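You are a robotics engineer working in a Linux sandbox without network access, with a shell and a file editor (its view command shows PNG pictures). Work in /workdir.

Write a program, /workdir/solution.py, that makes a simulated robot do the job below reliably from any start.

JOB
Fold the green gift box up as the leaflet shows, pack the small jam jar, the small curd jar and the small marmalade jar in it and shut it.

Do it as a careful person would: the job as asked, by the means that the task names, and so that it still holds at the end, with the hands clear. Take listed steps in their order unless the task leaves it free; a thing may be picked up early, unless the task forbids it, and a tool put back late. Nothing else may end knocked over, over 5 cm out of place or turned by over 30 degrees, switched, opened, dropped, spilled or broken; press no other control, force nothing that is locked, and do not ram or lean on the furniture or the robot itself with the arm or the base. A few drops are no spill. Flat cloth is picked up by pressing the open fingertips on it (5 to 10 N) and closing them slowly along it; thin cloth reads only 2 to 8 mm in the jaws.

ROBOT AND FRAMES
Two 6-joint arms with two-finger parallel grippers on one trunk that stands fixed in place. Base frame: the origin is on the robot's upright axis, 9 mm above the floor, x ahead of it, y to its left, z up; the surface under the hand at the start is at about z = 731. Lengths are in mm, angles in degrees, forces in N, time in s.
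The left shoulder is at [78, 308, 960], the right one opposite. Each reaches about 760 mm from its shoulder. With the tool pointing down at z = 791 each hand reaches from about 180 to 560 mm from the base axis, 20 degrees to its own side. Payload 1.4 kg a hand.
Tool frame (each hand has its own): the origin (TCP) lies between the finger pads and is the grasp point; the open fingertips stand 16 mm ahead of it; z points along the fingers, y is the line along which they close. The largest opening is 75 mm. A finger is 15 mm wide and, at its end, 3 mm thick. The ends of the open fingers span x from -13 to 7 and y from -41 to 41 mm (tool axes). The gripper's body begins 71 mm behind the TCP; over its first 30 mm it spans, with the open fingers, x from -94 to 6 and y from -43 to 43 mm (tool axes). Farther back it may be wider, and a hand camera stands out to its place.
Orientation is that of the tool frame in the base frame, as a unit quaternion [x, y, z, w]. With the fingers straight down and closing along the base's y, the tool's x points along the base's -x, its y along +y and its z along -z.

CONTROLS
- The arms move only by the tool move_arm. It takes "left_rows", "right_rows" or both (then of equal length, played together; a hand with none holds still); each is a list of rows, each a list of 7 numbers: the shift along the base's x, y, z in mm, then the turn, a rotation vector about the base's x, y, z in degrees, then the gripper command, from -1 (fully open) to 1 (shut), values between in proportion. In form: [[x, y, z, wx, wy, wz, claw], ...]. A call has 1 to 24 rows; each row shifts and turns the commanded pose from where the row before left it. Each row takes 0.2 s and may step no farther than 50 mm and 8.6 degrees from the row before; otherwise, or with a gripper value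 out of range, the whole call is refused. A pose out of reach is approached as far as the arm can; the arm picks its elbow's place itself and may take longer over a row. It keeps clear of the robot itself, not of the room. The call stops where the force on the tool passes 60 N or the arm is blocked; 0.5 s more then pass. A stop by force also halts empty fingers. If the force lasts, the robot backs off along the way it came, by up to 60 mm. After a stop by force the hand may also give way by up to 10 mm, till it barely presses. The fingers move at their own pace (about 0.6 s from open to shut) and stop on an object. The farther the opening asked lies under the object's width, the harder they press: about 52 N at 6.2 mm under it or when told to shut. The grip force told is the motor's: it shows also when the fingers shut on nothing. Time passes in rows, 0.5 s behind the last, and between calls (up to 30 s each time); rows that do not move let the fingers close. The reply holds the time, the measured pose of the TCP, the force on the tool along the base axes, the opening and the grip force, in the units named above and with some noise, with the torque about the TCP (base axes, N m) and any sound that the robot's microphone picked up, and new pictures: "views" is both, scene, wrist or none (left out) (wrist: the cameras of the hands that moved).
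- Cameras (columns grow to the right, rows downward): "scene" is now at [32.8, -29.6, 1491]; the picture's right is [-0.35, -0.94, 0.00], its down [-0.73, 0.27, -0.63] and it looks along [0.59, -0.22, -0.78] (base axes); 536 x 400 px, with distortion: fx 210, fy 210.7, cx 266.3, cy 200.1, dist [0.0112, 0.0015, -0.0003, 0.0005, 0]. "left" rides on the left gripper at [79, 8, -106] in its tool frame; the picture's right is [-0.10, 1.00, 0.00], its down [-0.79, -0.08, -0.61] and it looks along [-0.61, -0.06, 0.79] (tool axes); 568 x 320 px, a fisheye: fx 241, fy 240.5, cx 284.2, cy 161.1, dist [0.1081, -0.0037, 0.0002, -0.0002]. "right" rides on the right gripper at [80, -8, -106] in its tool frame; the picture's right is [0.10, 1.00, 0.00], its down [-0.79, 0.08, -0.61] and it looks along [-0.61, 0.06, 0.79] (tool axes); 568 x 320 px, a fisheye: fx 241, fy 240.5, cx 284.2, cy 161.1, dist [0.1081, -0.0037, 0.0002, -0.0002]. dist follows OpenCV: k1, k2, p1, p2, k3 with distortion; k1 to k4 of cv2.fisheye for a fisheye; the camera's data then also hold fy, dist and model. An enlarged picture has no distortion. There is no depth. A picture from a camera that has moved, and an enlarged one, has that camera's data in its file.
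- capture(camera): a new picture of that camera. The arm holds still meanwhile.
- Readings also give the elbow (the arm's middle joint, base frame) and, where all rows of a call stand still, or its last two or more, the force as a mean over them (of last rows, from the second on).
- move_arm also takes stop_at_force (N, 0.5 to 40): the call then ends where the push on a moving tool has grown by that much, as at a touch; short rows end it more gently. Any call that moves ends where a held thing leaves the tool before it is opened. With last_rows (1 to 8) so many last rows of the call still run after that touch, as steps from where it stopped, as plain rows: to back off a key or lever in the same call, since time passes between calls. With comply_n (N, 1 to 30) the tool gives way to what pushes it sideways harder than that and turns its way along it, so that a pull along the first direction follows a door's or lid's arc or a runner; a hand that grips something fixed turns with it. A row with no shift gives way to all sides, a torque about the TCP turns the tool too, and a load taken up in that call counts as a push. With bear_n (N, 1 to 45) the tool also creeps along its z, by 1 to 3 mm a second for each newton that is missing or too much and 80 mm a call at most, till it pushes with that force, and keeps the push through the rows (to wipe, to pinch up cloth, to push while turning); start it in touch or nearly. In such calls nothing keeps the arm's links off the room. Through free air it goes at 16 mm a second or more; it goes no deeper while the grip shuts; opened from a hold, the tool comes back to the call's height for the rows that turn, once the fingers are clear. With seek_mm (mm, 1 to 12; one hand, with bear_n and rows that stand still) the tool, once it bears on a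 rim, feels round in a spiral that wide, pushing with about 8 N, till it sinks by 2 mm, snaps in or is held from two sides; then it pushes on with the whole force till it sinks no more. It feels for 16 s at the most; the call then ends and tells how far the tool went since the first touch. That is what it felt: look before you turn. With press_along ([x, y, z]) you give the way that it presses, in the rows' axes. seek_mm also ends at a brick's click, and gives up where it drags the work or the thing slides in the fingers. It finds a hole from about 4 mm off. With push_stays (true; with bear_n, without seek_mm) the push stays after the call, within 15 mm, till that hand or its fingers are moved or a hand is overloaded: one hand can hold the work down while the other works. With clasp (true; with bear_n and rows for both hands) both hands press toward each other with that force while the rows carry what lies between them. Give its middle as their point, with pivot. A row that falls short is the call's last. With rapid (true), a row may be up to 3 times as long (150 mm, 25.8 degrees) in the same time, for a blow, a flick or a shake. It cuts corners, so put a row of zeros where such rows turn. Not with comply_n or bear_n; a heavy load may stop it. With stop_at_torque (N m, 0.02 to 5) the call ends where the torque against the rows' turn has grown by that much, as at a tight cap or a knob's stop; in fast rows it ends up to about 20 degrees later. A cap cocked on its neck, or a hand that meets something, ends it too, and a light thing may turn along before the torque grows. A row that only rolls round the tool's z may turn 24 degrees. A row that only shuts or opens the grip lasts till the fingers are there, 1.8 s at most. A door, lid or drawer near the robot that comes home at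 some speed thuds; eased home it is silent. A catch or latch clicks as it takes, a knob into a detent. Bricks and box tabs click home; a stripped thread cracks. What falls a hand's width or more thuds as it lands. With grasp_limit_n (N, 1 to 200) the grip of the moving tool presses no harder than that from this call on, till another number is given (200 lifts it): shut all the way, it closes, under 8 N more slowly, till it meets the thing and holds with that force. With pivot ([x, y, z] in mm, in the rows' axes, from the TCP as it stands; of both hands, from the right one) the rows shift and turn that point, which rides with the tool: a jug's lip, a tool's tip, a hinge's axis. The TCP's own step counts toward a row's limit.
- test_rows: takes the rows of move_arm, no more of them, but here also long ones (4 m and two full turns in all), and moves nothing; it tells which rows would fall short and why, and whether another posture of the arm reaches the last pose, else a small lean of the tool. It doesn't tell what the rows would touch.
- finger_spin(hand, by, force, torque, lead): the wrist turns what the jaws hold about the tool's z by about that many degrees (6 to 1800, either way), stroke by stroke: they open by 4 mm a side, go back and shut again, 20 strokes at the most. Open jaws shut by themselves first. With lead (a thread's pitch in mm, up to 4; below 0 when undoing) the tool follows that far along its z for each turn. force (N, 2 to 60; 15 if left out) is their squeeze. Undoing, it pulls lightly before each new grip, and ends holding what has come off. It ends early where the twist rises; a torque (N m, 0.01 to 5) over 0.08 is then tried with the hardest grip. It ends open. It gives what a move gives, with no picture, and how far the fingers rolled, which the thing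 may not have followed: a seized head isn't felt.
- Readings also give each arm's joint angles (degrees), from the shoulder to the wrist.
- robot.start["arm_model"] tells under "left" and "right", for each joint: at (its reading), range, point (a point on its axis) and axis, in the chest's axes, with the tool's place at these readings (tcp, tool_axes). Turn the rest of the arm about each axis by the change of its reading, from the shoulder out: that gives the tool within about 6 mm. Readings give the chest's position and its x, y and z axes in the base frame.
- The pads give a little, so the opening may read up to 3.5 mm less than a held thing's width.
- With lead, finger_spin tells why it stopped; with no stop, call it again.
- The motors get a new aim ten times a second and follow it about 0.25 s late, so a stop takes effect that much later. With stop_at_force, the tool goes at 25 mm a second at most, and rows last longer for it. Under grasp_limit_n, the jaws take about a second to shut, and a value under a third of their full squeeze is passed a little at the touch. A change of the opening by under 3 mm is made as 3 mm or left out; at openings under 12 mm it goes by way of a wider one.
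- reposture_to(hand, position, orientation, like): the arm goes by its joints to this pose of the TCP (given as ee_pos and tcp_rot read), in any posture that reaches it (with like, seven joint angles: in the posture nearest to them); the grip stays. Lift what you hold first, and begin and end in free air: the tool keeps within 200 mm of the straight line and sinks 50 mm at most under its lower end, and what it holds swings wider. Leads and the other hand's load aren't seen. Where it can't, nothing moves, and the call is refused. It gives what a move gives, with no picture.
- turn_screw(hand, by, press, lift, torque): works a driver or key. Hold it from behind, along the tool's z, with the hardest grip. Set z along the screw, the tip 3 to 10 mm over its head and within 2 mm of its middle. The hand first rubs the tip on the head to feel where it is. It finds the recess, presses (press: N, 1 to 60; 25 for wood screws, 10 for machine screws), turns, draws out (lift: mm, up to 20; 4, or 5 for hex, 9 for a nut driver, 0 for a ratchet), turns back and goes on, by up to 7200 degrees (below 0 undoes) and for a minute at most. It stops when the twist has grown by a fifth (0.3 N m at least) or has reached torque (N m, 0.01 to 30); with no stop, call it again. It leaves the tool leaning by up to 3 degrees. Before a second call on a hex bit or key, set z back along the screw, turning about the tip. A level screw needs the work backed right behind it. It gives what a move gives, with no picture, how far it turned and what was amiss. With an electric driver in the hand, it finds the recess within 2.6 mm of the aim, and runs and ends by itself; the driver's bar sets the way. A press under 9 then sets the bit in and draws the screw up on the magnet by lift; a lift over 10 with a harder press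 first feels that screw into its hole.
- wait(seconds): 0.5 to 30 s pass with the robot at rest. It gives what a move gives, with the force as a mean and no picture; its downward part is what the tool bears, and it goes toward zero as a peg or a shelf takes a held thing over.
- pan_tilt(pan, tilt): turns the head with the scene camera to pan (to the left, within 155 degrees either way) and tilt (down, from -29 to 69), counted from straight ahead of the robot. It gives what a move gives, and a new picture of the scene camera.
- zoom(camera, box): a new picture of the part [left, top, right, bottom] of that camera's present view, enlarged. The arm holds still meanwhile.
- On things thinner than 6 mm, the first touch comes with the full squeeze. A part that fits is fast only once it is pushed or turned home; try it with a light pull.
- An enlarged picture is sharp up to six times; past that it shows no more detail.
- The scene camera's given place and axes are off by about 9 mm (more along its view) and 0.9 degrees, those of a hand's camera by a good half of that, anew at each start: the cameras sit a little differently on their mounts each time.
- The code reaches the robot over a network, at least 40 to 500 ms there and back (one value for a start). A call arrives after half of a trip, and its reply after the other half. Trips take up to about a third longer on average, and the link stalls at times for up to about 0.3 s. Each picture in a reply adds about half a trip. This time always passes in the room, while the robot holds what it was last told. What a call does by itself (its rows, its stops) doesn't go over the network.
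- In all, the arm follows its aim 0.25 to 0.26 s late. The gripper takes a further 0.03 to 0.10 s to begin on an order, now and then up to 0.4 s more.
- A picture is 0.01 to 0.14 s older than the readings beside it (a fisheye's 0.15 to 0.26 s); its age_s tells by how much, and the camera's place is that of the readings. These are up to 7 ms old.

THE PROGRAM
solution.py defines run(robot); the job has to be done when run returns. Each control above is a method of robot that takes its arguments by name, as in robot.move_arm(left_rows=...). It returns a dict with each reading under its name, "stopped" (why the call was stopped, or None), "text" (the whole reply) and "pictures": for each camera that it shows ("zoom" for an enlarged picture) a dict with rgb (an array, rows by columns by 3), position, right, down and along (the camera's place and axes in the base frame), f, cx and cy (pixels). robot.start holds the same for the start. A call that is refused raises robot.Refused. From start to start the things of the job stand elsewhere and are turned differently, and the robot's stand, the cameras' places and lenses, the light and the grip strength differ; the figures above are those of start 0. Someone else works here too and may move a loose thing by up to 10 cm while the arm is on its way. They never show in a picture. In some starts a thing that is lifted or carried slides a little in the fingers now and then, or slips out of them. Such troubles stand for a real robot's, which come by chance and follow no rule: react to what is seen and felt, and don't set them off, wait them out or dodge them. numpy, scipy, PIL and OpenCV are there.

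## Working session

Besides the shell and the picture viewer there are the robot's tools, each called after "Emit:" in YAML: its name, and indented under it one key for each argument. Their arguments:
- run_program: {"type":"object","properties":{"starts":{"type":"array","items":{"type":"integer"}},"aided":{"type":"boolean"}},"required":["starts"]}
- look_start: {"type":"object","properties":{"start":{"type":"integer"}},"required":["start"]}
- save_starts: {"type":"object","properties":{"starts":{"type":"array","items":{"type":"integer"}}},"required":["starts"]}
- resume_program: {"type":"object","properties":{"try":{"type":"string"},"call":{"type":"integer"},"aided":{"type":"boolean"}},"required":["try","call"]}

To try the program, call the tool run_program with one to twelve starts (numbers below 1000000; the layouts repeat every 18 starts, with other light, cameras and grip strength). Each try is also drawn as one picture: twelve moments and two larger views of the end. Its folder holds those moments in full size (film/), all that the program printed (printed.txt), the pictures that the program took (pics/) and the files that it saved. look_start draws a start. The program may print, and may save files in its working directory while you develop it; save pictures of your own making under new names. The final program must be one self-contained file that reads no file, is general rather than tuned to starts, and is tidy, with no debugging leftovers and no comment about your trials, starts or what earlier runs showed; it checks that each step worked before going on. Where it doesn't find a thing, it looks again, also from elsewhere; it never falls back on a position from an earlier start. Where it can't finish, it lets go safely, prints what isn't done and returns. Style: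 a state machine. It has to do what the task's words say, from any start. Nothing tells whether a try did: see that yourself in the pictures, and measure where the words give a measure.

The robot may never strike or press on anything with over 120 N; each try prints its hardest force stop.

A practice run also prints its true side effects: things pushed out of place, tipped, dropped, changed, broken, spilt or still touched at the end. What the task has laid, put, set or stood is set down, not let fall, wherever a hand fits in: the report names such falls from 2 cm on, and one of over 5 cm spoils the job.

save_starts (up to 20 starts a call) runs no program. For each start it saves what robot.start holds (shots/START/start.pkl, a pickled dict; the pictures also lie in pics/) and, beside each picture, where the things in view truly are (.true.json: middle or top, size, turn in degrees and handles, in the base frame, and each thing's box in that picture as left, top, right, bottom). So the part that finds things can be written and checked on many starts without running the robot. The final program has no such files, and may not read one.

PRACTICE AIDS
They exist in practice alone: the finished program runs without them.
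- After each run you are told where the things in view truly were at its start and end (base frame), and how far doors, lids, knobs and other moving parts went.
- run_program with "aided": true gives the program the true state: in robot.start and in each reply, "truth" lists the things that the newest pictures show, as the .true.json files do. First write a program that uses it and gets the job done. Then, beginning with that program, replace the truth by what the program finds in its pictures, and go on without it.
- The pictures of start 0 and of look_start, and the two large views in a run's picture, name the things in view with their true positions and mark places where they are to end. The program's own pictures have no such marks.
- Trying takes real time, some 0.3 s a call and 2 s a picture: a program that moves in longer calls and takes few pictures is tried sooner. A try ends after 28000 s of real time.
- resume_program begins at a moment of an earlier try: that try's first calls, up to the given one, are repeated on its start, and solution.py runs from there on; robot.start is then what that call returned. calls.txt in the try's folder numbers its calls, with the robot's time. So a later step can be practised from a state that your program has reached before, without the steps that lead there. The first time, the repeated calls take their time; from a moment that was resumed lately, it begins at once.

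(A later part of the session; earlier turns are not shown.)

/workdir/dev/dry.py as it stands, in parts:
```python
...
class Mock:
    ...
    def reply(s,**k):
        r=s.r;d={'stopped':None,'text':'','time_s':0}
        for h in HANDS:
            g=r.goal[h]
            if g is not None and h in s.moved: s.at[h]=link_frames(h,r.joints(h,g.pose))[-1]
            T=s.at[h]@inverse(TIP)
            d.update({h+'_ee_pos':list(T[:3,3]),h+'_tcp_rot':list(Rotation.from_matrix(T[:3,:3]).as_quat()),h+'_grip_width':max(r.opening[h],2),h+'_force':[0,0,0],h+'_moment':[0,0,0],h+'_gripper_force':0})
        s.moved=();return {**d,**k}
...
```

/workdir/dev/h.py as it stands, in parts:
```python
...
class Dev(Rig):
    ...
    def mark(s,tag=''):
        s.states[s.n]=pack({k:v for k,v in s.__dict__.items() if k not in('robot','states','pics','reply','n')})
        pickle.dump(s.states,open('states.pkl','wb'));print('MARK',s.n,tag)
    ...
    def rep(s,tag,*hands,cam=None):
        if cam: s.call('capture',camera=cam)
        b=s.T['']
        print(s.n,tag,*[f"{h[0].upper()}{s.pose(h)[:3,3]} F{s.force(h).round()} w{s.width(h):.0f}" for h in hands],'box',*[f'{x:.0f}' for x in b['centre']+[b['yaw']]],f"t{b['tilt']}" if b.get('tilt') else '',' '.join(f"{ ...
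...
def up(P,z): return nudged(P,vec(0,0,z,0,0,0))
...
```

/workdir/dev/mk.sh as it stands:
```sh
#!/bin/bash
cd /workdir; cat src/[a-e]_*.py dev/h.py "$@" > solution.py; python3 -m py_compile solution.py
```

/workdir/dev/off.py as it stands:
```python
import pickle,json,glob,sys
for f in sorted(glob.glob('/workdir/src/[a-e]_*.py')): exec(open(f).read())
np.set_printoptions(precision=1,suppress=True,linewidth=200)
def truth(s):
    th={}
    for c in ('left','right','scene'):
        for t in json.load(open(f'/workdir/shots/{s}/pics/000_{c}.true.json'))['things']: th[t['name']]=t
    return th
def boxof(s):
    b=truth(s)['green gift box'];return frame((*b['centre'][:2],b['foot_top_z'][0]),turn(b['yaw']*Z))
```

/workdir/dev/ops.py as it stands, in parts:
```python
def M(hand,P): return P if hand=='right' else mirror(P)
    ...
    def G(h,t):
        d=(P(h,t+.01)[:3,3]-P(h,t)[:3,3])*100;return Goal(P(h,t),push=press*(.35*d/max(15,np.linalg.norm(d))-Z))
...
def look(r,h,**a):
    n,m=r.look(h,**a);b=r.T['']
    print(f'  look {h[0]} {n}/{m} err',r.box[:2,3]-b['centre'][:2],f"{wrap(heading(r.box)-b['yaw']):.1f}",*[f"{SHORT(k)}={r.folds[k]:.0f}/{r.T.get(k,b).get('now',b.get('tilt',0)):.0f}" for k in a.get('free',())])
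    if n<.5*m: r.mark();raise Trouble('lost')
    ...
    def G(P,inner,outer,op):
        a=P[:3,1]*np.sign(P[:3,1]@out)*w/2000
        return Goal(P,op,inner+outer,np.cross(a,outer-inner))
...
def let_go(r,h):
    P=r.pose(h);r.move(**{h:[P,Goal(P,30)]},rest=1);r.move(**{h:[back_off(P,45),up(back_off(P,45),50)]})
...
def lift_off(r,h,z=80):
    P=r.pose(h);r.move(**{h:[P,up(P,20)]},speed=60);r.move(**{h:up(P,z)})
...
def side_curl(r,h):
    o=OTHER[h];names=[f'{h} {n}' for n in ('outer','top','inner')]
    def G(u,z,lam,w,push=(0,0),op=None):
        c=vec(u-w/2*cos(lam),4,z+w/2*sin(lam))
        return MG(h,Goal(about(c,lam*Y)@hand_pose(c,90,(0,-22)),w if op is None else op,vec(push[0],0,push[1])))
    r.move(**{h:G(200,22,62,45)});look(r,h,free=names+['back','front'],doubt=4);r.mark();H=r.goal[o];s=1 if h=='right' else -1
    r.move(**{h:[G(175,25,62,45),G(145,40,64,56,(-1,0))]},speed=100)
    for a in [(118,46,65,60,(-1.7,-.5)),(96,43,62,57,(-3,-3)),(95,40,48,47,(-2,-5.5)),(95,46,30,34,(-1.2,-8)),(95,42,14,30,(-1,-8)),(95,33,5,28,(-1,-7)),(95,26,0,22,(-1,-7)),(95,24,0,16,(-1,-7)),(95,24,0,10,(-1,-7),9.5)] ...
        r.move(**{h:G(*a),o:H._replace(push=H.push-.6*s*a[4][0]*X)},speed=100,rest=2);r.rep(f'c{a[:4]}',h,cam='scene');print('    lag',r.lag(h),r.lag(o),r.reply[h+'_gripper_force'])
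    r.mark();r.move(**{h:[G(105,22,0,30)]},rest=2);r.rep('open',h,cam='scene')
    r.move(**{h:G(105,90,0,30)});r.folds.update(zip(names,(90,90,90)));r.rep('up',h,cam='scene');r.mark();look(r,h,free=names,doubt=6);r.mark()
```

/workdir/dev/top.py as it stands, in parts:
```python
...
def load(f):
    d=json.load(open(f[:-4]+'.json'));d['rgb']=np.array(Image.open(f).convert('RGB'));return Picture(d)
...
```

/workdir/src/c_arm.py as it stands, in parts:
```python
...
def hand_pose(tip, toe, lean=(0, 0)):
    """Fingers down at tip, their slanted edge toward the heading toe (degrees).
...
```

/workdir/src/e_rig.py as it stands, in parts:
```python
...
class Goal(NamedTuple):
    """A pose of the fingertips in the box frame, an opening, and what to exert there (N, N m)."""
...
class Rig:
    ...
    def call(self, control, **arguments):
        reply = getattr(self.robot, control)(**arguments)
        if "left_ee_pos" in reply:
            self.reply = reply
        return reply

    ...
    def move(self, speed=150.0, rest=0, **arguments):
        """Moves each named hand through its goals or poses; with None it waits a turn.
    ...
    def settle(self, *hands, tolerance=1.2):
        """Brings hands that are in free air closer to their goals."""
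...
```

```bash
cd /workdir && ls runs | tail -5; cat runs/075_start10/printed.txt; ls runs/075_start10 runs/075_start10/film; cat dev/dry.py; cat dev/chk.py
```

```text
071_start10
072_start10
073_start10
074_start10
075_start10
  look r 335/374 err [3.1 0.9] 0.3 back=79/80 front=86/87 rbe=88/87
293 ear held R[91.6 19.9 29. ] F[  0.  -3. -18.] w2 box 409 4 750 -93  rbe=88 li=1 rfe=87 lt=2 lo=48 back=86 lfe=90 front=87 lbe=83
  look l 153/194 err [ 2.4 -0.4] 0.1 lo=48/48 lt=2/2 li=1/1 back=86/86 front=86/87
MARK 295 
298 c(118, 46, 65, 60) L[-104.5    1.1   76.7] F[ 2.  0. -1.] w59 box 408 4 751 -93 t1 rbe=90 lt=4 li=2 rfe=87 lo=90 lfe=90 lbe=90
    lag [-0.9  2.9 -3.5] [-0.7  5.7  2.9] 0.1
300 c(96, 43, 62, 57) L[-84.1  -0.8  65.5] F[ 4.  0. -3.] w56 box 406 2 751 -92 t1 lt=34 rbe=92 lo=90 li=12 rfe=87 lfe=90 lbe=90
    lag [1.5 4.8 2.7] [-0.2  5.8  3.2] 0.0
302 c(95, 40, 48, 47) L[-79.8  -0.6  55.2] F[ 2.  0. -5.] w47 box 406 2 750 -91  lt=68 rbe=91 lo=90 li=11 lfe=90 lbe=90 rfe=87
    lag [0.5 4.6 2.2] [-0.6  5.7  3.3] 1.3
304 c(95, 46, 30, 34) L[-84.5  -0.5  50. ] F[ 1. -0. -6.] w34 box 405 2 750 -91  lt=99 rbe=92 lo=90 li=13 lfe=90 lbe=90 rfe=87
    lag [4.2 4.5 4.5] [-0.8  5.7  3.1] 1.2
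306 c(95, 42, 14, 30) L[-80.2  -0.1  42.8] F[ 0. -0. -7.] w30 box 405 2 750 -91  lt=99 rbe=92 li=35 lo=90 lfe=90 lbe=90 rfe=87 back=87
    lag [-0.2  4.1  2.8] [-0.8  5.8  3.1] 1.1
308 c(95, 33, 5, 28) L[-79.6  -1.3  30.6] F[-0. -0. -6.] w27 box 405 2 750 -91  li=53 lo=90 lt=99 rbe=92 lfe=90 lbe=90 rfe=87 back=87 front=87
    lag [-1.5  5.3  3.6] [-0.8  5.8  3.1] 0.3
310 c(95, 26, 0, 22) L[-81.3  -1.4  29.6] F[  0.   1. -10.] w22 box 405 2 750 -91  li=61 lo=90 rbe=92 lt=98 lfe=90 lbe=90 rfe=87 back=87 front=87
    lag [-2.7  5.4 -3.6] [-0.8  6.   3.2] 11.6
312 c(95, 24, 0, 16) L[-82.9  -1.2  29.2] F[  0.   2. -12.] w19 box 405 2 750 -91  li=76 lo=90 rbe=92 lt=88 lfe=90 lbe=90 rfe=87 back=87 front=87
    lag [-4.1  5.2 -5.2] [-1.   5.9  3.4] 32.6
314 c(95, 24, 0, 10) L[-84.2  -0.9  29.5] F[ -0.   2. -12.] w16 box 405 2 750 -91  li=91 lo=90 rbe=92 lt=78 lfe=90 lbe=90 rfe=87 back=87 front=87
    lag [-5.8  4.9 -5.5] [-1.   5.9  3.4] 50.3
MARK 314 
316 open L[-87.1   8.3  30. ] F[-1.  1. -4.] w30 box 410 4 750 -94  li=76 lo=88 rbe=89 lt=82 lfe=89 lbe=89 rfe=87 back=87 front=87
318 up L[-90.2   5.2  95. ] F[-0.  0. -1.] w30 box 410 4 750 -94  rbe=89 li=47 rfe=87 lt=58 lfe=89 lbe=84 lo=52
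MARK 318 
  look l 197/274 err [ 3.4 -0.6] -0.4 lo=93/52 lt=90/58 li=90/47
MARK 319 
runs/075_start10:
calls.txt
film
film.png
looks.pkl
pics
printed.txt
solution.py
states.pkl

runs/075_start10/film:
00_454s.png
01_481s.png
02_482s.png
03_487s.png
04_489s.png
05_491s.png
06_493s.png
07_495s.png
08_497s.png
09_501s.png
10_503s.png
11_503s.png
# dry run of solution.py on a kinematic mock: margins and clearances of every goal
import sys,os
exec(open('/workdir/dev/chk.py').read())
G={'__name__':'sol'};exec(compile(open('/workdir/solution.py').read(),'solution.py','exec'),G)
os.chdir('/tmp')
pic0=pickle.load(open('/workdir/shots/10/start.pkl','rb'))['pictures']
V='-v' in sys.argv
class Mock:
    Refused=RuntimeError;start={}
    def reply(s,**k):
        r=s.r;d={'stopped':None,'text':'','time_s':0}
        for h in HANDS:
            g=r.goal[h]
            if g is not None and h in s.moved: s.at[h]=link_frames(h,r.joints(h,g.pose))[-1]
            T=s.at[h]@inverse(TIP)
            d.update({h+'_ee_pos':list(T[:3,3]),h+'_tcp_rot':list(Rotation.from_matrix(T[:3,:3]).as_quat()),h+'_grip_width':max(r.opening[h],2),h+'_force':[0,0,0],h+'_moment':[0,0,0],h+'_gripper_force':0})
        s.moved=();return {**d,**k}
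    def move_arm(s,**a):
        s.moved=[h for h in HANDS if h+'_rows' in a]
        least=1e9
        for i in range(len(a[s.moved[0]+'_rows'])):
            for h in s.moved: s.cmd[h]=nudged(s.cmd[h]@inverse(TIP),np.array(a[h+'_rows'][i][:6]))@TIP
            cl=[carry(s.cmd[h],np.concatenate(list(hand_parts(s.r.opening[h],1 if h=='right' else -1).values()))) for h in HANDS]
            least=min(least,cKDTree(cl[0]).query(cl[1])[0].min())
        if least<45: print('  ~~ aims',s.r.n+1,round(least),*[(inverse(s.r.box)@s.cmd[h])[:3,3] for h in HANDS])
        for h in s.moved:
            rows=np.array(a[h+'_rows']);assert len(rows)<=24 and np.linalg.norm(rows[:,:3],axis=1).max()<=50 and np.linalg.norm(rows[:,3:6],axis=1).max()<=8.6
        return s.reply()
    def wait(s,**a): return s.reply()
    def capture(s,camera):
        r=s.r
        if camera=='scene': return s.reply()
        C=s.at[camera]@r.nominal_mount[camera];d=dict(pic0[camera],position=C[:3,3],right=C[:3,0],down=C[:3,1],along=C[:3,2])
        p=G['Picture'](d);cam=r.pose(camera)@r.mount[camera]
        if not hasattr(s,'rays'): s.rays=p.rays(np.mgrid[:p.height:2,:p.width:2][::-1].reshape(2,-1).T+.5)
        m=panels_met(panel_frames(r.folds),cam[:3,3],s.rays@cam[:3,:3].T)[1].reshape(p.height//2,-1).astype(np.float32)
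        m=cv2.resize(m,None,fx=2,fy=2)[...,None];d['rgb']=m*vec(50,100,70)+(1-m)*210
        return s.reply(pictures={camera:d})
mock=Mock();Dev=G['Dev'];init=Dev.__init__;move=G['Rig'].move
def ini(s,robot,state=None):
    init(s,robot,state);mock.r=s;mock.moved=HANDS;mock.at=dict(s.aim);mock.cmd=dict(s.aim);s.reply=mock.reply();s.fresh={}
from scipy.spatial import cKDTree
def mv(s,**a):
    paths={h:a[h] if isinstance(a[h],list) else [a[h]] for h in HANDS if h in a}
    now={h:(s.pose(h),s.opening[h]) for h in HANDS};worst={}
    def low(k,v): worst[k]=min(worst.get(k,1e9),v)
    for i in range(max(map(len,paths.values()))):
        nxt=dict(now)
        for h,p in paths.items():
            if i<len(p) and p[i] is not None:
                g=p[i] if isinstance(p[i],tuple) else (p[i],None);nxt[h]=(g[0],now[h][1] if g[1] is None else g[1])
                if len(g)>2:
                    q=joints_for(h,s.box@g[0]);lv,ax=tip_levers(h,q)@s.box[:3,:3];A=link_frames(h,q+(lv@g[2]+ax@g[3])/STIFFNESS)[-1]
                    low((h[0],'aimjm',8),joint_margin(h,A));low((h[0],'aimgap',30),body_gap(A))
        for t in (.25,.5,.75,1):
            cl={}
            for h in HANDS:
                P=between(now[h][0],nxt[h][0],t);parts=hand_parts(now[h][1]+t*(nxt[h][1]-now[h][1]),1 if h=='right' else -1);cl[h]=carry(P,np.concatenate(list(parts.values())))
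                if h not in paths: continue
                low((h[0],'jm',12),joint_margin(h,s.box@P));low((h[0],'gap',25),body_gap(s.box@P))
                for nm,p in parts.items():
                    q=carry(P,p)
                    if nm[0]!='f': low((h[0],nm+':table',12),q[:,2].min())
                    else: q=q[p[:,2]<-24]
                    for n,d in panel_dist(q,s.folds).items(): low((h[0],nm+':'+SH(n),6),d.min())
            low(('','hands',45),cKDTree(cl['left']).query(cl['right'])[0].min())
        now=nxt
    bad=[f'{h}.{k} {v:.0f}' for (h,k,lim),v in worst.items() if v<lim and not (k.startswith('f') and k.endswith(':front') and v>1.5)]
    if bad: print('  ~~',sys._getframe(2).f_code.co_name if sys._getframe(2).f_code.co_name not in('go','settle') else sys._getframe(3).f_code.co_name,s.n,*[now[h][0][:3,3].round() for h in paths],', '.join(bad))
    return move(s,**a)
Dev.__init__=ini;G['Rig'].move=mv;G['DRY']=True
if not V: G['print']=lambda *a,**k: print(*a) if a and isinstance(a[0],str) and a[0]=='MARK' else None
G['run'](mock);print('calls to',mock.r.n)
# offline clearance checks
exec(open('/workdir/dev/off.py').read())
def hand_parts(w,side=1):
    parts={}
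    for nm,s in (('f+',1),('f-',-1)):
        p=[]
        for h in np.arange(0,87,3.):
            t=np.interp(h,[0,27,60,87],[2.7,7.4,21,22]);x0=max(-94,-6.2-0.92*h)
            for x in np.linspace(x0,6.3,max(2,int((6.3-x0)/5)+1)):
                tt=t if x>-12 else np.interp(x,[x0,-12],[max(2.7,t*.6),t])
                p+=[(x,s*w/2,-h),(x,s*(w/2+tt),-h)]
        parts[nm]=np.array(p)
    def box(a,b,st=7):
        g=np.stack(np.meshgrid(*[np.linspace(i,j,int(abs(j-i)/st)+2) for i,j in zip(a,b)]),-1).reshape(-1,3)
        return g[(np.isclose(g,a)|np.isclose(g,b)).any(1)]
    parts['body']=box((-94,-44,-112),(7,44,-84))
    parts['wrist']=np.r_[box((-74,-30,-270),(-14,30,-110),9),box((-138,-28,-205),(-78,28,-130),9)]
    parts['cam']=np.r_[box((68,-8*side-15,-152),(106,-8*side+15,-113)),box((-14,-12,-138),(68,12,-124))]
    return parts
DM={}
for n,p in PANELS.items():
    m=np.ones((1400,1400),np.uint8);cv2.fillPoly(m,[np.round((np.array(p[3],float)+350)*2).astype(np.int32)],0)
    DM[n]=cv2.distanceTransform(m,cv2.DIST_L2,5)/2
def panel_dist(pts,folds):
    out={}
    for n,T in panel_frames(folds).items():
        q=carry(inverse(T),pts);i=np.clip(np.round((q[:,:2]+350)*2).astype(int),0,1399)
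        out[n]=np.hypot(DM[n][i[:,1],i[:,0]],np.maximum(0,abs(q[:,2]-1.5)-1.5))
    return out
SH=lambda n:''.join(w[0] for w in n.split()) if ' ' in n else n
def check(tag,hand,P,w,folds={},other=None,boxes=((400,0,740,-90),),near=8):
    parts=hand_parts(w,1 if hand=='right' else -1);msg=[]
    for nm,p in parts.items():
        q=carry(P,p)
        if nm[0]!='f' and q[:,2].min()<near+4: msg.append(f'{nm}:table {q[:,2].min():.0f}')
        for n,d in panel_dist(q,folds).items():
            if d.min()<near: msg.append(f'{nm}:{SH(n)} {d.min():.0f}'+(f'@{-p[d.argmin(),2]:.0f}' if nm[0]=='f' else ''))
    if other is not None:
        from scipy.spatial import cKDTree
        o=carry(other[0],np.concatenate(list(hand_parts(other[1],-1 if hand=='right' else 1).values())))
        msg.append(f'other {cKDTree(o).query(carry(P,np.concatenate(list(parts.values()))))[0].min():.0f}')
    ms=[]
    for b in boxes:
        W=frame(b[:3],turn(b[3]*Z))@P;ms.append(f'{joint_margin(hand,W):.0f}/{body_gap(W):.0f}')
    print(f'{tag:10s}',P[:3,3],'m',' '.join(ms),'|',', '.join(msg))
def body_gap(W):
    c=carry(W,[-20,0,-103]);h=(c[2]-850)/100;return c[0]-247+36.5*h+13*max(h,-1.4)**2
def mirror(P): return np.diag([-1.,1,1,1])@P@np.diag([1.,-1,1,1])
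def padpose(tip,toe,lean,op,out):
    P=hand_pose(tip,toe,lean);s=np.sign(P[:3,1]@out)
    return P@frame((0,-s*op/2,0))
def places(tag,items,xs=(360,400,440,480),ys=(-100,-50,0,50,100),yaws=range(-210,31,15),z=740):
    """items: list of (hand,pose). prints per yaw the best (x,y) and its score"""
    out=[]
    for yaw in yaws:
        best=(-999,)
        for x in xs:
            for y in ys:
                B=frame((x,y,z),turn(yaw*Z));sc=min(min(joint_margin(h,B@P),body_gap(B@P)-15) for h,P in items)
                if sc>best[0]: best=(sc,x,y)
        if best[0]>0: out.append(f'{yaw}:{best[0]:.0f}@{best[1]},{best[2]}')
    print(tag,' '.join(out))
def M(hand,P): return P if hand=='right' else mirror(P)
def pointing(tip,axis,camera):
    """hand at tip whose wrist lies along axis from it, camera side toward camera"""
    z=-unit(axis);x=unit(camera-z*(camera@z));return frame(tip,np.column_stack([x,np.cross(z,x),z]))
def scan(tag,hand,tip,w,folds,boxes,touch=(),toes=range(0,271,30),us=range(-20,71,10),vs=range(-40,21,10),n=4,other=None):
    parts=hand_parts(w,1 if hand=='right' else -1);p=np.concatenate(list(parts.values()))[::3];p=p[p[:,2]<-20];out=[]
    for toe in toes:
        for a in us:
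            for b in vs:
                P=hand_pose(tip,toe,(a,b));Ws=[frame(B[:3],turn(B[3]*Z))@P for B in boxes]
                jm=min(joint_margin(hand,W) for W in Ws);gap=min(body_gap(W) for W in Ws)
                if jm<10 or gap<25: continue
                q=carry(P,p);d={k:v.min() for k,v in panel_dist(q,folds).items() if k not in touch};d['table']=q[:,2].min();k=min(d,key=d.get)
                out.append((min(d[k],jm,gap-15),toe,a,b,k,d[k],jm,gap))
    for o in sorted(out,reverse=True)[:n]: print(tag,f'toe {o[1]} lean {o[2]},{o[3]} {o[4]} {o[5]:.0f} jm {o[6]:.0f} gap {o[7]:.0f}')
```

```bash
cd /workdir && python3 - <<'E'
s=open('dev/ops.py').read()
old=s[s.index("    for a in [(118,46,65,60"):s.index("        r.move(**{h:G(*a),o:H._replace(push=H.push-.6")]
s=s.replace(old,"    for a in [(118,46,65,60,(-1.7,-.5)),(96,43,62,57,(-3,-3)),(95,40,48,47,(-2,-5.5)),(95,46,30,35,(-1.2,-8)),(95,42,14,31,(-1,-8)),(95,28,4,30,(-1,-7)),(95,11,-3,32,(-1,-5)),(95,11,-3,22,(-1,-3)),(95,11,-2,16,(-1,-2)),(95,11,0,12,(-1,-2)),(95,11,0,10,(-1,-2),8)]:\n")
s=s.replace("r.mark();r.move(**{h:[G(105,22,0,30)]},rest=2)","r.mark();r.move(**{h:[G(105,14,0,30)]},rest=2)")
open('dev/ops.py','w').write(s)
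E
cat > dev/e49.py <<'E'
def run(robot):
    r=Dev(robot,('075_start10',295));side_curl(r,'left')
E
dev/mk.sh dev/ops.py dev/e49.py && python3 dev/dry.py
```

```text
MARK 297 
  ~~ side_curl 297 [-133.    4.   65.] l.f-:li 0
  ~~ side_curl 298 [-105.    4.   73.] [90. 25. 32.] l.f+:lo 5, l.f+:lt 1, l.f+:li 0, l.body:li 0, r.f+:rbe 3, r.f-:rbe 3
  ~~ side_curl 300 [-83.   4.  68.] [90. 25. 32.] l.f+:lo 0, l.f+:lt 0, l.f+:li 0, l.body:li 0, r.f+:rbe 3, r.f-:rbe 3
  ~~ side_curl 302 [-79.   4.  57.] [90. 25. 32.] l.f+:lo 0, l.f+:lt 0, l.f+:li 0, l.body:li 0, l.wrist:li 5, r.f+:rbe 3, r.f-:rbe 3
  ~~ side_curl 304 [-80.   4.  55.] [90. 25. 32.] l.f+:li 0, l.body:li 0, r.f+:rbe 3, r.f-:rbe 3
  ~~ side_curl 306 [-80.   4.  46.] [90. 25. 32.] r.f+:rbe 3, r.f-:rbe 3
  ~~ side_curl 308 [-80.   4.  29.] [90. 25. 32.] l.f+:lfe 5, r.f+:rbe 3, r.f-:rbe 3
  ~~ side_curl 310 [-79.   4.  10.] [90. 25. 32.] l.f+:lfe 1, l.f+:lbe 0, r.f+:rbe 3, r.f-:rbe 3
  ~~ side_curl 312 [-84.   4.  10.] [90. 25. 32.] l.f+:lfe 1, l.f+:lbe 0, r.f+:rbe 3, r.f-:rbe 3
  ~~ side_curl 314 [-87.   4.  11.] [90. 25. 32.] l.f+:lfe 2, l.f+:lbe 0, r.f+:rbe 3, r.f-:rbe 3
  ~~ side_curl 316 [-89.   4.  11.] [90. 25. 32.] l.f+:lfe 3, l.f+:lbe 0, l.f-:lfe 5, r.f+:rbe 3, r.f-:rbe 3
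  ~~ side_curl 318 [-90.   4.  11.] [90. 25. 32.] l.f+:lfe 3, l.f+:lbe 0, l.f-:lfe 2, r.f+:rbe 3, r.f-:rbe 3
MARK 320 
  ~~ side_curl 320 [-90.   4.  14.] l.f+:lfe 5, l.f+:lbe 0, l.f-:lfe 5
MARK 324 
MARK 325 
calls to 325
```

Emit:
resume_program:
  try: "075_start10"
  call: 295
  aided: true

```text
start 10: the program ran to its end; ended at 513 s after 32 calls; force stops 0; side effects: preserves box right back ear is still touched; picture: runs/076_start10/film.png
truly, at the start (base frame, mm): green gift box middle [378.0, 13.0, 750.0], turned -66.0 degrees; small jam jar middle [547.0, 221.0, 768.0], turned -179.0 degrees; green gift box inside top [381.0, 14.0, 751.0], turned -66.0 degrees; small curd jar middle [448.0, 307.0, 768.0], turned 30.0 degrees; small marmalade jar middle [609.0, -188.0, 768.0], turned 60.0 degrees; green gift box right front ear middle [350.0, -124.0, 750.0], turned to -0.0 degrees (shut 90.0, open 0.0); green gift box front wall middle [302.0, -22.0, 750.0], turned to 0.0 degrees (shut 90.0, open 0.0); green gift box right outer wall middle [429.0, -101.0, 750.0], turned to -0.0 degrees (shut 90.0, open 0.0); green gift box right wall top middle [444.0, -133.0, 750.0], turned to -0.0 degrees (shut 90.0, open 0.0); green gift box right inner wall middle [458.0, -164.0, 750.0], turned to -0.0 degrees (shut 90.0, open 0.0); green gift box right back ear middle [498.0, -56.0, 750.0], turned to 0.0 degrees (shut 90.0, open 0.0); green gift box left front ear middle [257.0, 81.0, 750.0], turned to -0.0 degrees (shut 90.0, open 0.0); green gift box back wall middle [454.0, 47.0, 750.0], turned to -0.0 degrees (shut 90.0, open 0.0); green gift box left outer wall middle [326.0, 126.0, 750.0], turned to -0.0 degrees (shut 90.0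, open 0.0); green gift box left wall top middle [312.0, 158.0, 750.0], turned to -0.0 degrees (shut 90.0, open 0.0); green gift box left back ear middle [406.0, 149.0, 750.0], turned to 0.0 degrees (shut 90.0, open 0.0)
truly, at the end (base frame, mm): green gift box middle [409.0, 1.0, 750.0], turned -93.0 degrees; small jam jar middle [500.0, 449.0, 768.0], turned -150.0 degrees; green gift box inside top [413.0, 0.0, 751.0], turned -93.0 degrees; small curd jar middle [418.0, 444.0, 768.0], turned 31.0 degrees; small marmalade jar middle [460.0, -416.0, 768.0], turned -8.0 degrees; green gift box right back ear middle [435.0, -91.0, 781.0], turned to 90.3 degrees (shut 90.0, open 0.0); green gift box left wall top middle [414.0, 91.0, 814.0], turned to 69.6 degrees (shut 90.0, open 0.0); green gift box right front ear middle [374.0, -89.0, 781.0], turned to 87.1 degrees (shut 90.0, open 0.0); green gift box right outer wall middle [403.0, -124.0, 750.0], turned to 0.6 degrees (shut 90.0, open 0.0); green gift box left inner wall middle [414.0, 87.0, 784.0], turned to 108.9 degrees (shut 90.0, open 0.0); green gift box left outer wall middle [414.0, 94.0, 781.0], turned to 89.8 degrees (shut 90.0, open 0.0); green gift box left front ear middle [383.0, 92.0, 781.0], turned to 89.5 degrees (shut 90.0, open 0.0); green gift box left back ear middle [445.0, 89.0, 781.0], turned to 89.5 degrees (shut 90.0, open 0.0); green gift box right wall top middle [401.0, -159.0, 750.0], turned to 0.0 degrees (shut 90.0, open 0.0); green gift box right lid wing middle [490.0, -109.0, 852.0], turned to 0.1 degrees (shut 90.0, open 0.0); green gift box left lid wing middle [501.0, 101.0, 852.0], turned to 0.1 degrees (shut 90.0, open 0.0)
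truly, parts that move: green gift box right front ear turns from 90 (shut) to 0 (open) degrees: -0 at the start, -0 to 87.1 on the way, 87.1 at the end; green gift box front wall turns from 90 (shut) to 0 (open) degrees: 0 at the start, 0 to 92.3 on the way, 86.5 at the end; green gift box right outer wall turns from 90 (shut) to 0 (open) degrees: -0 at the start, -0 to 0.7 on the way, 0.6 at the end; green gift box right wall top turns from 90 (shut) to 0 (open) degrees: -0 at the start, -0 to -0 on the way, 0 at the end; green gift box right inner wall turns from 90 (shut) to 0 (open) degrees: -0 at the start, -0 to -0 on the way, -0 at the end; green gift box right back ear turns from 90 (shut) to 0 (open) degrees: 0 at the start, 0 to 91.6 on the way, 90.3 at the end; green gift box left front ear turns from 90 (shut) to 0 (open) degrees: -0 at the start, -0 to 90.4 on the way, 89.5 at the end; green gift box back wall turns from 90 (shut) to 0 (open) degrees: -0 at the start, -0 to 87.5 on the way, 86.5 at the end
e=87 lfe=90 lbe=90
    lag [0.6 5.4 2.1] [-0.2  5.6  3.3] 0.1
304 c(95, 40, 48, 47) L[-79.3  -1.1  56.1] F[ 2.  0. -5.] w47 box 406 2 750 -92  lt=66 rbe=91 lo=90 li=12 lfe=90 rfe=87 lbe=90
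    lag [-0.   5.1  1.4] [-0.5  5.4  3.3] 1.0
306 c(95, 46, 30, 35) L[-85.3  -0.8  50.7] F[ 1. -0. -7.] w34 box 406 2 750 -92  lt=99 rbe=91 lo=90 li=12 lfe=90 lbe=90 rfe=87 back=87
    lag [5.5 4.8 4. ] [-0.9  5.4  3.4] 1.0
308 c(95, 42, 14, 31) L[-79.9  -0.5  42.7] F[ 0.  0. -8.] w31 box 406 2 750 -92  lt=99 rbe=91 li=33 lo=90 lfe=90 lbe=90 rfe=87 back=87
    lag [-0.1  4.5  3.1] [-0.9  5.5  3.5] 0.2
310 c(95, 28, 4, 30) L[-78.5  -2.2  24.8] F[-0. -0. -6.] w31 box 406 2 750 -92  li=52 lo=90 rbe=91 lt=99 lfe=90 lbe=90 rfe=87 front=87 back=87
    lag [-1.5  6.2  4.2] [-0.9  5.6  3.5] 0.1
312 c(95, 11, -3, 32) L[-78.   -0.4  10.7] F[ 0.  0. -6.] w31 box 406 2 750 -92  li=60 lo=90 rbe=91 lfe=90 lbe=90 lt=99 rfe=87 front=87 back=87
    lag [-1.   4.4 -0.5] [-1.6  5.   3.4] 2.3
  ! 313 stopped in row 3 (left hand): the held thing left the tool; the commanded pose is now the measured one stopped in row 3 (left hand): the held thing left the tool; the commanded pose is now the measured one
315 c(95, 11, -3, 22) L[-82.2   2.2  10.9] F[ 0.  0. -4.] w22 box 408 1 750 -93  li=91 lo=90 rbe=91 lfe=90 lbe=89 lt=78 rfe=87 back=86 front=87
    lag [-1.8  1.8 -0.5] [-2.9  5.   3.5] 3.3
  ! 316 stopped in row 2 (left hand): the held thing left the tool; the commanded pose is now the measured one stopped in row 2 (left hand): the held thing left the tool; the commanded pose is now the measured one
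318 c(95, 11, -2, 16) L[-84.1   1.3  10.2] F[ 1.  0. -2.] w16 box 409 1 750 -93  lo=90 li=103 rbe=90 lfe=89 lbe=89 lt=71 rfe=87 back=86 front=86
    lag [-2.9  2.7  0.5] [-4.   4.8  3.7] 0.0
320 c(95, 11, 0, 12) L[-86.8   2.   10. ] F[ 1.  0. -1.] w11 box 409 1 750 -93  lo=90 li=109 rbe=90 lfe=90 lbe=90 lt=70 rfe=87 back=86 front=86
    lag [-2.2  2.   1. ] [-4.   4.7  3.7] 1.6
322 c(95, 11, 0, 10) L[-87.5   2.1  10. ] F[ 1.  0. -1.] w9 box 409 1 750 -93  lo=90 li=110 rbe=90 lfe=90 lbe=90 lt=70 rfe=87 back=86 front=86
    lag [-2.5  1.9  1. ] [-4.   4.7  3.8] 19.9
MARK 322 
324 open L[-89.6   2.3  11.9] F[-0. -0.  2.] w30 box 409 1 750 -93  lo=90 li=109 rbe=90 lfe=90 lbe=90 lt=70 rfe=87 back=86 front=86
326 up L[-88.6   3.8  88.2] F[-0. -1.  2.] w30 box 409 1 750 -93  rbe=90 lt=70 rfe=87 li=109 lo=90 lfe=90 lbe=90
MARK 326 
  look l 274/309 err [3.9 1.1] 0.1 lo=90/90 lt=90/70 li=90/109
MARK 327
```

```bash
cd /workdir && head -20 runs/076_start10/printed.txt; tail -36 runs/076_start10/calls.txt | cut -c1-200; grep -il "click\|sound\|heard" runs/*/printed.txt runs/*/calls.txt | head
```

```text
  look l 146/179 err [ 2.4 -0.5] -0.0 lo=48/48 lt=2/2 li=1/1 back=86/86 front=86/87
MARK 297 
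300 c(118, 46, 65, 60) L[-104.2    0.6   76.2] F[ 2. -0. -1.] w59 box 408 4 751 -93 t1 rbe=90 lt=4 li=2 rfe=87 lo=90 lfe=90 lbe=90
    lag [-1.1  3.4 -3. ] [-0.6  5.4  3.2] 0.0
302 c(96, 43, 62, 57) L[-83.2  -1.4  66.1] F[ 3. -0. -3.] w56 box 407 3 750 -92 t1 lt=34 rbe=91 li=13 lo=90 rfe=87 lfe=90 lbe=90
    lag [0.6 5.4 2.1] [-0.2  5.6  3.3] 0.1
304 c(95, 40, 48, 47) L[-79.3  -1.1  56.1] F[ 2.  0. -5.] w47 box 406 2 750 -92  lt=66 rbe=91 lo=90 li=12 lfe=90 rfe=87 lbe=90
    lag [-0.   5.1  1.4] [-0.5  5.4  3.3] 1.0
306 c(95, 46, 30, 35) L[-85.3  -0.8  50.7] F[ 1. -0. -7.] w34 box 406 2 750 -92  lt=99 rbe=91 lo=90 li=12 lfe=90 lbe=90 rfe=87 back=87
    lag [5.5 4.8 4. ] [-0.9  5.4  3.4] 1.0
308 c(95, 42, 14, 31) L[-79.9  -0.5  42.7] F[ 0.  0. -8.] w31 box 406 2 750 -92  lt=99 rbe=91 li=33 lo=90 lfe=90 lbe=90 rfe=87 back=87
    lag [-0.1  4.5  3.1] [-0.9  5.5  3.5] 0.2
310 c(95, 28, 4, 30) L[-78.5  -2.2  24.8] F[-0. -0. -6.] w31 box 406 2 750 -92  li=52 lo=90 rbe=91 lt=99 lfe=90 lbe=90 rfe=87 front=87 back=87
    lag [-1.5  6.2  4.2] [-0.9  5.6  3.5] 0.1
312 c(95, 11, -3, 32) L[-78.   -0.4  10.7] F[ 0.  0. -6.] w31 box 406 2 750 -92  li=60 lo=90 rbe=91 lfe=90 lbe=90 lt=99 rfe=87 front=87 back=87
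    lag [-1.   4.4 -0.5] [-1.6  5.   3.4] 2.3
  ! 313 stopped in row 3 (left hand): the held thing left the tool; the commanded pose is now the measured one stopped in row 3 (left hand): the held thing left the tool; the commanded pose is now the measured one
315 c(95, 11, -3, 22) L[-82.2   2.2  10.9] F[ 0.  0. -4.] w22 box 408 1 750 -93  li=91 lo=90 rbe=91 lfe=90 lbe=89 lt=78 rfe=87 back=86 front=87
    lag [-1.8  1.8 -0.5] [-2.9  5.   3.5] 3.3
  ! 316 stopped in row 2 (left hand): the held thing left the tool; the commanded pose is now the measured one stopped in row 2 (left hand): the held thing left the tool; the commanded pose is now the measured one
292 472.5 s move_arm
293 472.8 s capture
294 474.3 s move_arm
295 474.6 s capture
296 475.8 s move_arm
297 476.1 s capture
298 482.4 s move_arm
299 484.1 s move_arm
300 484.3 s capture
301 486.0 s move_arm
302 486.3 s capture
303 488.2 s move_arm
304 488.5 s capture
305 490.4 s move_arm
306 490.7 s capture
307 492.6 s move_arm
308 492.9 s capture
309 494.6 s move_arm
310 494.9 s capture
311 496.4 s move_arm
312 496.7 s capture
313 498.5 s move_arm
314 500.7 s move_arm
315 501.0 s capture
316 502.6 s move_arm
317 504.8 s move_arm
318 505.1 s capture
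319 506.6 s move_arm
320 506.9 s capture
321 508.5 s move_arm
322 508.7 s capture
323 510.2 s move_arm
324 510.5 s capture
325 512.0 s move_arm
326 512.4 s capture
327 512.7 s capture
```

View /workdir/runs/076_start10/film.png

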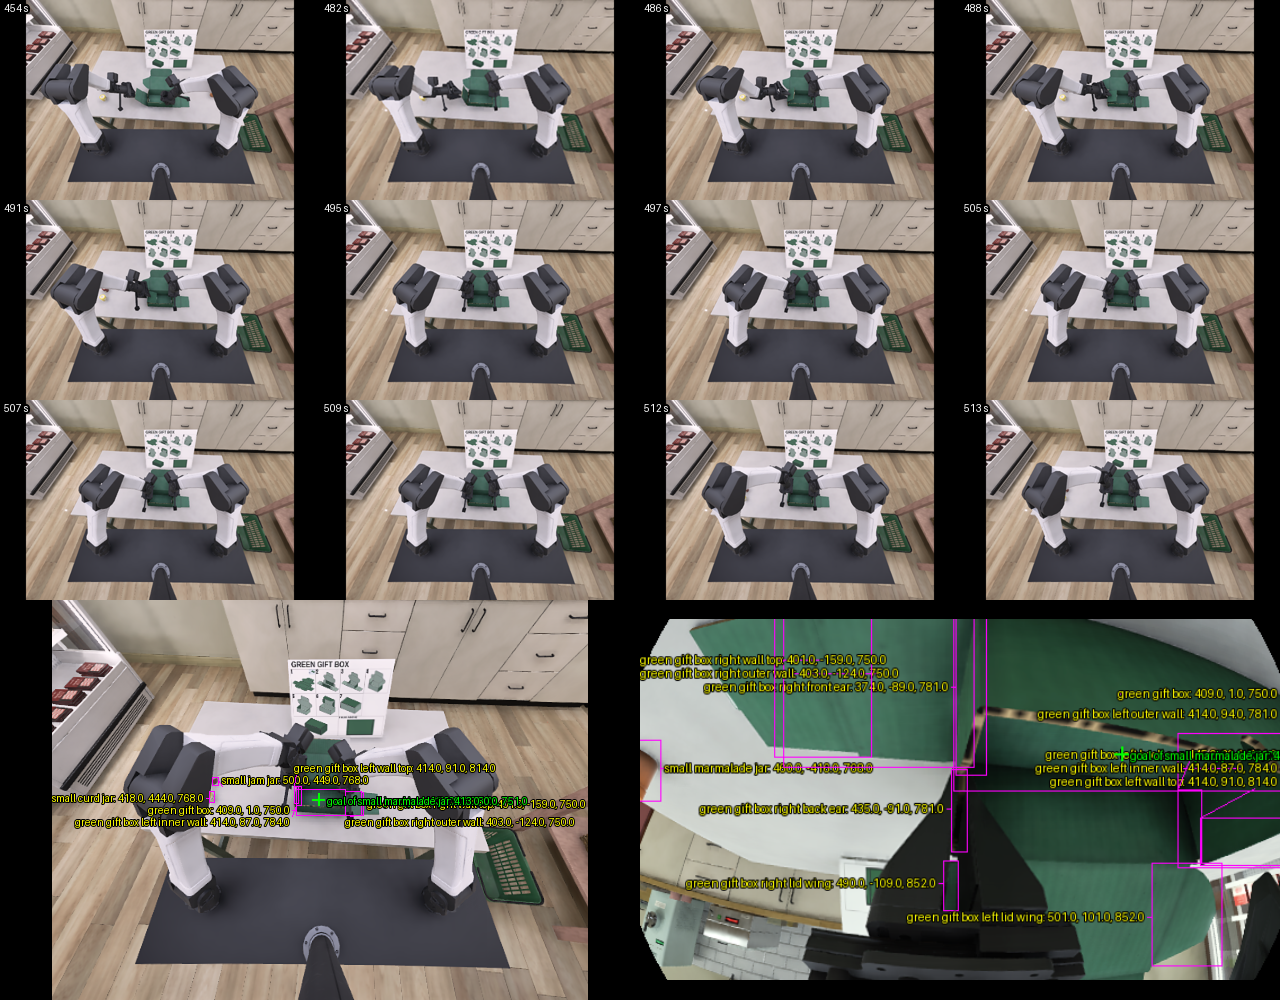

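```bash
cd /workdir && cat > dev/e50.py <<'E'
def run(robot):
    r=Dev(robot,('076_start10',327));h='left'
    print(robot.start.get('text'),list(robot.start))
    P=M(h,hand_pose((88,0,68),25,(8,-10)))
    r.move(**{h:[Goal(up(P,35),0),up(P,12)]});look(r,h);r.settle(h)
    for f in (2,6,12,20):
        r.move(**{h:Goal(P,push=-f*Z)},speed=30,rest=1);print({k:v for k,v in r.reply.items() if 'sound' in k or 'heard' in k});r.rep(f'press {f}',h,cam=h)
    print(r.reply['text'])
    lift_off(r,h,40);r.rep('off',h,cam=h);r.mark()
    let_go(r,'right');r.rep('free',h,cam='right');r.call('wait',seconds=10);r.rep('free',h,cam='scene');r.mark()
E
dev/mk.sh dev/ops.py dev/e50.py && python3 dev/dry.py
```

```text
MARK 340 
  ~~ let_go 340 [90. 25. 32.] r.f+:rbe 3, r.f-:rbe 3
MARK 345 
calls to 345
```

Emit:
resume_program:
  try: "076_start10"
  call: 327
  aided: true

```text
start 10: the program ran to its end; ended at 550 s after 22 calls; force stops 0; side effects: none; picture: runs/077_start10/film.png
truly, at the start (base frame, mm): green gift box middle [378.0, 13.0, 750.0], turned -66.0 degrees; small jam jar middle [547.0, 221.0, 768.0], turned -179.0 degrees; green gift box inside top [381.0, 14.0, 751.0], turned -66.0 degrees; small curd jar middle [448.0, 307.0, 768.0], turned 30.0 degrees; small marmalade jar middle [609.0, -188.0, 768.0], turned 60.0 degrees; green gift box right front ear middle [350.0, -124.0, 750.0], turned to -0.0 degrees (shut 90.0, open 0.0); green gift box front wall middle [302.0, -22.0, 750.0], turned to 0.0 degrees (shut 90.0, open 0.0); green gift box right outer wall middle [429.0, -101.0, 750.0], turned to -0.0 degrees (shut 90.0, open 0.0); green gift box right wall top middle [444.0, -133.0, 750.0], turned to -0.0 degrees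 (shut 90.0, open 0.0); green gift box right inner wall middle [458.0, -164.0, 750.0], turned to -0.0 degrees (shut 90.0, open 0.0); green gift box right back ear middle [498.0, -56.0, 750.0], turned to 0.0 degrees (shut 90.0, open 0.0); green gift box left front ear middle [257.0, 81.0, 750.0], turned to -0.0 degrees (shut 90.0, open 0.0); green gift box back wall middle [454.0, 47.0, 750.0], turned to -0.0 degrees (shut 90.0, open 0.0); green gift box left outer wall middle [326.0, 126.0, 750.0], turned to -0.0 degrees (shut 90.0, open 0.0); green gift box left wall top middle [312.0, 158.0, 750.0], turned to -0.0 degrees (shut 90.0, open 0.0); green gift box left back ear middle [406.0, 149.0, 750.0], turned to 0.0 degrees (shut 90.0, open 0.0)
truly, at the end (base frame, mm): green gift box middle [409.0, 1.0, 750.0], turned -93.0 degrees; small jam jar middle [500.0, 449.0, 768.0], turned -150.0 degrees; green gift box inside top [413.0, 0.0, 751.0], turned -93.0 degrees; small curd jar middle [418.0, 444.0, 768.0], turned 31.0 degrees; small marmalade jar middle [460.0, -416.0, 768.0], turned -8.0 degrees; green gift box left wall top middle [414.0, 91.0, 814.0], turned to 70.0 degrees (shut 90.0, open 0.0); green gift box left inner wall middle [414.0, 86.0, 784.0], turned to 107.1 degrees (shut 90.0, open 0.0); green gift box left outer wall middle [414.0, 94.0, 781.0], turned to 89.7 degrees (shut 90.0, open 0.0); green gift box left front ear middle [383.0, 92.0, 781.0], turned to 89.5 degrees (shut 90.0, open 0.0); green gift box left back ear middle [445.0, 89.0, 781.0], turned to 89.5 degrees (shut 90.0, open 0.0); green gift box left lid wing middle [501.0, 101.0, 852.0], turned to 0.1 degrees (shut 90.0, open 0.0); green gift box right lid wing middle [489.0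, -109.0, 852.0], turned to 0.1 degrees (shut 90.0, open 0.0); green gift box right front ear middle [374.0, -89.0, 781.0], turned to 87.1 degrees (shut 90.0, open 0.0); green gift box right back ear middle [435.0, -92.0, 781.0], turned to 87.6 degrees (shut 90.0, open 0.0); green gift box right outer wall middle [403.0, -124.0, 750.0], turned to 0.6 degrees (shut 90.0, open 0.0); green gift box front wall middle [356.0, 3.0, 781.0], turned to 86.5 degrees (shut 90.0, open 0.0)
truly, parts that move: green gift box right front ear turns from 90 (shut) to 0 (open) degrees: -0 at the start, -0 to 87.1 on the way, 87.1 at the end; green gift box front wall turns from 90 (shut) to 0 (open) degrees: 0 at the start, 0 to 86.6 on the way, 86.5 at the end; green gift box right outer wall turns from 90 (shut) to 0 (open) degrees: -0 at the start, -0 to 0.7 on the way, 0.6 at the end; green gift box right wall top turns from 90 (shut) to 0 (open) degrees: -0 at the start, -0 to -0 on the way, 0 at the end; green gift box right inner wall turns from 90 (shut) to 0 (open) degrees: -0 at the start, -0 to -0 on the way, -0 at the end; green gift box right back ear turns from 90 (shut) to 0 (open) degrees: 0 at the start, 0 to 91.6 on the way, 87.6 at the end; green gift box left front ear turns from 90 (shut) to 0 (open) degrees: -0 at the start, -0 to 90.4 on the way, 89.5 at the end; green gift box back wall turns from 90 (shut) to 0 (open) degrees: -0 at the start, -0 to 87.5 on the way, 86.8 at the end
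taken ['stopped', 'text', 'time_s', 'left_ee_pos', 'left_tcp_rot', 'left_force', 'left_moment', 'left_grip_width', 'left_gripper_force', 'left_joint angles', 'left_elbow', 'right_ee_pos', 'right_tcp_rot', 'right_force', 'right_moment', 'right_grip_width', 'right_gripper_force', 'right_joint angles', 'right_elbow', 'chest position', 'chest axes', 'head pan, tilt', 'taken', 'truth', 'pictures', 'arm_model']
  look l 93/108 err [3.6 0.5] -0.0
{}
335 press 2 L[-89.4  -5.3  66.8] F[ 1.  0. -3.] w0 box 409 1 750 -93  rbe=90 lt=70 li=108 rfe=87 lo=90 lfe=90 lbe=90 back=87
{}
337 press 6 L[-90.5  -5.2  66. ] F[ 1.  0. -7.] w0 box 409 1 750 -93  rbe=90 lt=70 li=108 rfe=87 lo=90 lfe=90 lbe=90 back=87
{}
339 press 12 L[-91.5  -5.7  65.1] F[  1.   0. -13.] w0 box 409 1 750 -93  rbe=90 lt=71 li=107 rfe=87 lo=90 lfe=90 lbe=90 back=87
{}
341 press 20 L[-93.5  -7.   63.6] F[  1.  -0. -21.] w0 box 409 1 750 -93  rbe=90 lt=71 li=107 rfe=87 lo=90 lfe=90 lbe=90 back=87
time_s: 530.4
left_ee_pos: [408.7, 98.5, 827.1]
left_tcp_rot: [-0.547, 0.833, -0.088, 0.007]
left_force: [1.1, 0.3, 20.9]
left_moment: [-0.01, -0.12, 0.02]
left_grip_width: 0.0
left_gripper_force: 44.5
left_joint angles: [21.7, 29.0, 0.0, 105.9, 36.3, 84.9, 88.7]
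left_elbow: [197.9, 245.1, 1191.0]
right_ee_pos: [417.2, -95.0, 786.5]
right_tcp_rot: [0.023, 0.983, -0.012, 0.184]
right_force: [-0.4, -0.2, 18.0]
right_moment: [0.04, -0.76, -0.11]
right_grip_width: 2.0
right_gripper_force: 57.9
right_joint angles: [31.6, 35.0, 0.0, 104.8, 23.0, 102.5, 32.4]
right_elbow: [206.1, -210.2, 1175.9]
left joints allow a turn about the tool's z of: [210.0, -20.0]
chest position: [-0.5, 0.1, 960.0]
chest axes: [[1.0, 0.0, 0.0006], [0.0, 1.0, 0.0], [-0.0006, 0.0, 1.0]]
head pan, tilt: [0.2, 62.1]
344 off L[-92.5  -7.8 103.7] F[-1. -0.  1.] w0 box 409 1 750 -93  rbe=90 rfe=87 lt=70 li=107 lo=90 lfe=90 lbe=90 back=87
MARK 344 
347 free L[-93.1  -7.7 103.3] F[-1. -0.  2.] w0 box 409 1 750 -93  lt=70 li=107 lo=90 lfe=90 lbe=90 rfe=87 rbe=88 front=86
349 free L[-93.1  -7.7 103.3] F[-1. -0.  2.] w0 box 409 1 750 -93  lt=70 li=107 lo=90 lfe=90 lbe=90 rfe=87 rbe=88 front=86
MARK 349
```

```bash
cd /workdir && python3 - <<'E'
import json,glob
f=sorted(glob.glob('shots/10/pics/*.true.json'))
for x in f[:3]:
    d=json.load(open(x))
    for t in (d if isinstance(d,list) else d.get('things',d)):
        if any(k in t['name'] for k in ('inner','wall top','inside')) or t['name']=='green gift box': print(t)
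E
ls runs/077_start10/pics | grep png; cat dev/pv.py
```

```text
{'name': 'green gift box', 'centre': [378.0, 13.0, 750.0], 'size': [186.0, 103.0, 3.0], 'yaw': -66.0, 'tilt': 0, 'foot_top_z': [748.0, 751.0], 'box': [39, 154, 108, 222]}
{'name': 'green gift box inside', 'top': [381.0, 14.0, 751.0], 'size': [142.0, 76.0], 'yaw': -66.0}
{'name': 'green gift box right wall top', 'centre': [444.0, -133.0, 750.0], 'moves': 'turns', 'axis': [-0.91, -0.41, 0.0], 'pivot': [442.0, -130.0, 750.0], 'now': -0.0, 'shut_open': [90.0, 0.0], 'box': [35, 205, 67, 227]}
{'name': 'green gift box right inner wall', 'centre': [458.0, -164.0, 750.0], 'handles': [[467.0, -185.0, 750.0]], 'moves': 'turns', 'axis': [-0.91, -0.41, 0.0], 'pivot': [445.0, -136.0, 750.0], 'now': -0.0, 'shut_open': [90.0, 0.0], 'box': [31, 205, 67, 235]}
{'name': 'green gift box left wall top', 'centre': [312.0, 158.0, 750.0], 'moves': 'turns', 'axis': [0.91, 0.41, 0.0], 'pivot': [313.0, 155.0, 750.0], 'now': -0.0, 'shut_open': [90.0, 0.0], 'box': [76, 133, 120, 173]}
{'name': 'green gift box', 'centre': [378.0, 13.0, 750.0], 'size': [186.0, 103.0, 3.0], 'yaw': -66.0, 'tilt': 0, 'foot_top_z': [748.0, 751.0], 'box': [284, 45, 425, 147]}
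{'name': 'green gift box inside', 'top': [381.0, 14.0, 751.0], 'size': [142.0, 76.0], 'yaw': -66.0}
{'name': 'green gift box right wall top', 'centre': [444.0, -133.0, 750.0], 'moves': 'turns', 'axis': [-0.91, -0.41, 0.0], 'pivot': [442.0, -130.0, 750.0], 'now': -0.0, 'shut_open': [90.0, 0.0], 'box': [237, 103, 266, 155]}
{'name': 'green gift box right inner wall', 'centre': [458.0, -164.0, 750.0], 'handles': [[467.0, -185.0, 750.0]], 'moves': 'turns', 'axis': [-0.91, -0.41, 0.0], 'pivot': [445.0, -136.0, 750.0], 'now': -0.0, 'shut_open': [90.0, 0.0], 'box': [201, 104, 262, 162]}
{'name': 'green gift box left wall top', 'centre': [312.0, 158.0, 750.0], 'moves': 'turns', 'axis': [0.91, 0.41, 0.0], 'pivot': [313.0, 155.0, 750.0], 'now': -0.0, 'shut_open': [90.0, 0.0], 'box': [449, 43, 471, 109]}
{'name': 'green gift box', 'centre': [378.0, 13.0, 750.0], 'size': [186.0, 103.0, 3.0], 'yaw': -66.0, 'tilt': 0, 'foot_top_z': [748.0, 751.0], 'box': [238, 189, 293, 229]}
{'name': 'green gift box inside', 'top': [381.0, 14.0, 751.0], 'size': [142.0, 76.0], 'yaw': -66.0}
{'name': 'green gift box right wall top', 'centre': [444.0, -133.0, 750.0], 'moves': 'turns', 'axis': [-0.91, -0.41, 0.0], 'pivot': [442.0, -130.0, 750.0], 'now': -0.0, 'shut_open': [90.0, 0.0], 'box': [296, 184, 309, 203]}
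{'name': 'green gift box right inner wall', 'centre': [458.0, -164.0, 750.0], 'handles': [[467.0, -185.0, 750.0]], 'moves': 'turns', 'axis': [-0.91, -0.41, 0.0], 'pivot': [445.0, -136.0, 750.0], 'now': -0.0, 'shut_open': [90.0, 0.0], 'box': [297, 183, 317, 203]}
{'name': 'green gift box left wall top', 'centre': [312.0, 158.0, 750.0], 'moves': 'turns', 'axis': [0.91, 0.41, 0.0], 'pivot': [313.0, 155.0, 750.0], 'now': -0.0, 'shut_open': [90.0, 0.0], 'box': [222, 213, 232, 235]}
386_left.png
388_left.png
394_left.png
396_left.png
399_left.png
401_left.png
404_left.png
407_right.png
409_scene.png
# usage: pv.py RUN cols scale name... (substring of pics or film/ files)
import sys,glob,cv2,numpy as np
run=glob.glob(f'/workdir/runs/{sys.argv[1]}*')[0];cols=int(sys.argv[2]);S=float(sys.argv[3]);ims=[]
for a in sys.argv[4:]:
    a,*crop=a.split(':')
    for f in sorted(glob.glob(f'{run}/{a}*.png' if '/' in a else f'{run}/pics/*{a}*.png')):
        im=cv2.imread(f)
        if crop: l,t,r,b=map(int,crop[0].split(','));im=im[t:b,l:r]
        im=cv2.resize(im,None,fx=S,fy=S,interpolation=cv2.INTER_CUBIC if S>1 else cv2.INTER_AREA);cv2.putText(im,f.split('/')[-1][:-4],(3,14),0,.5,(0,255,255),1);ims.append(im)
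h=max(i.shape[0] for i in ims);w=max(i.shape[1] for i in ims);out=np.zeros((h*-(-len(ims)//cols),w*cols,3),np.uint8)
for k,i in enumerate(ims): out[k//cols*h:k//cols*h+i.shape[0],k%cols*w:k%cols*w+i.shape[1]]=i
cv2.imwrite('/workdir/view/m.png',out)
```

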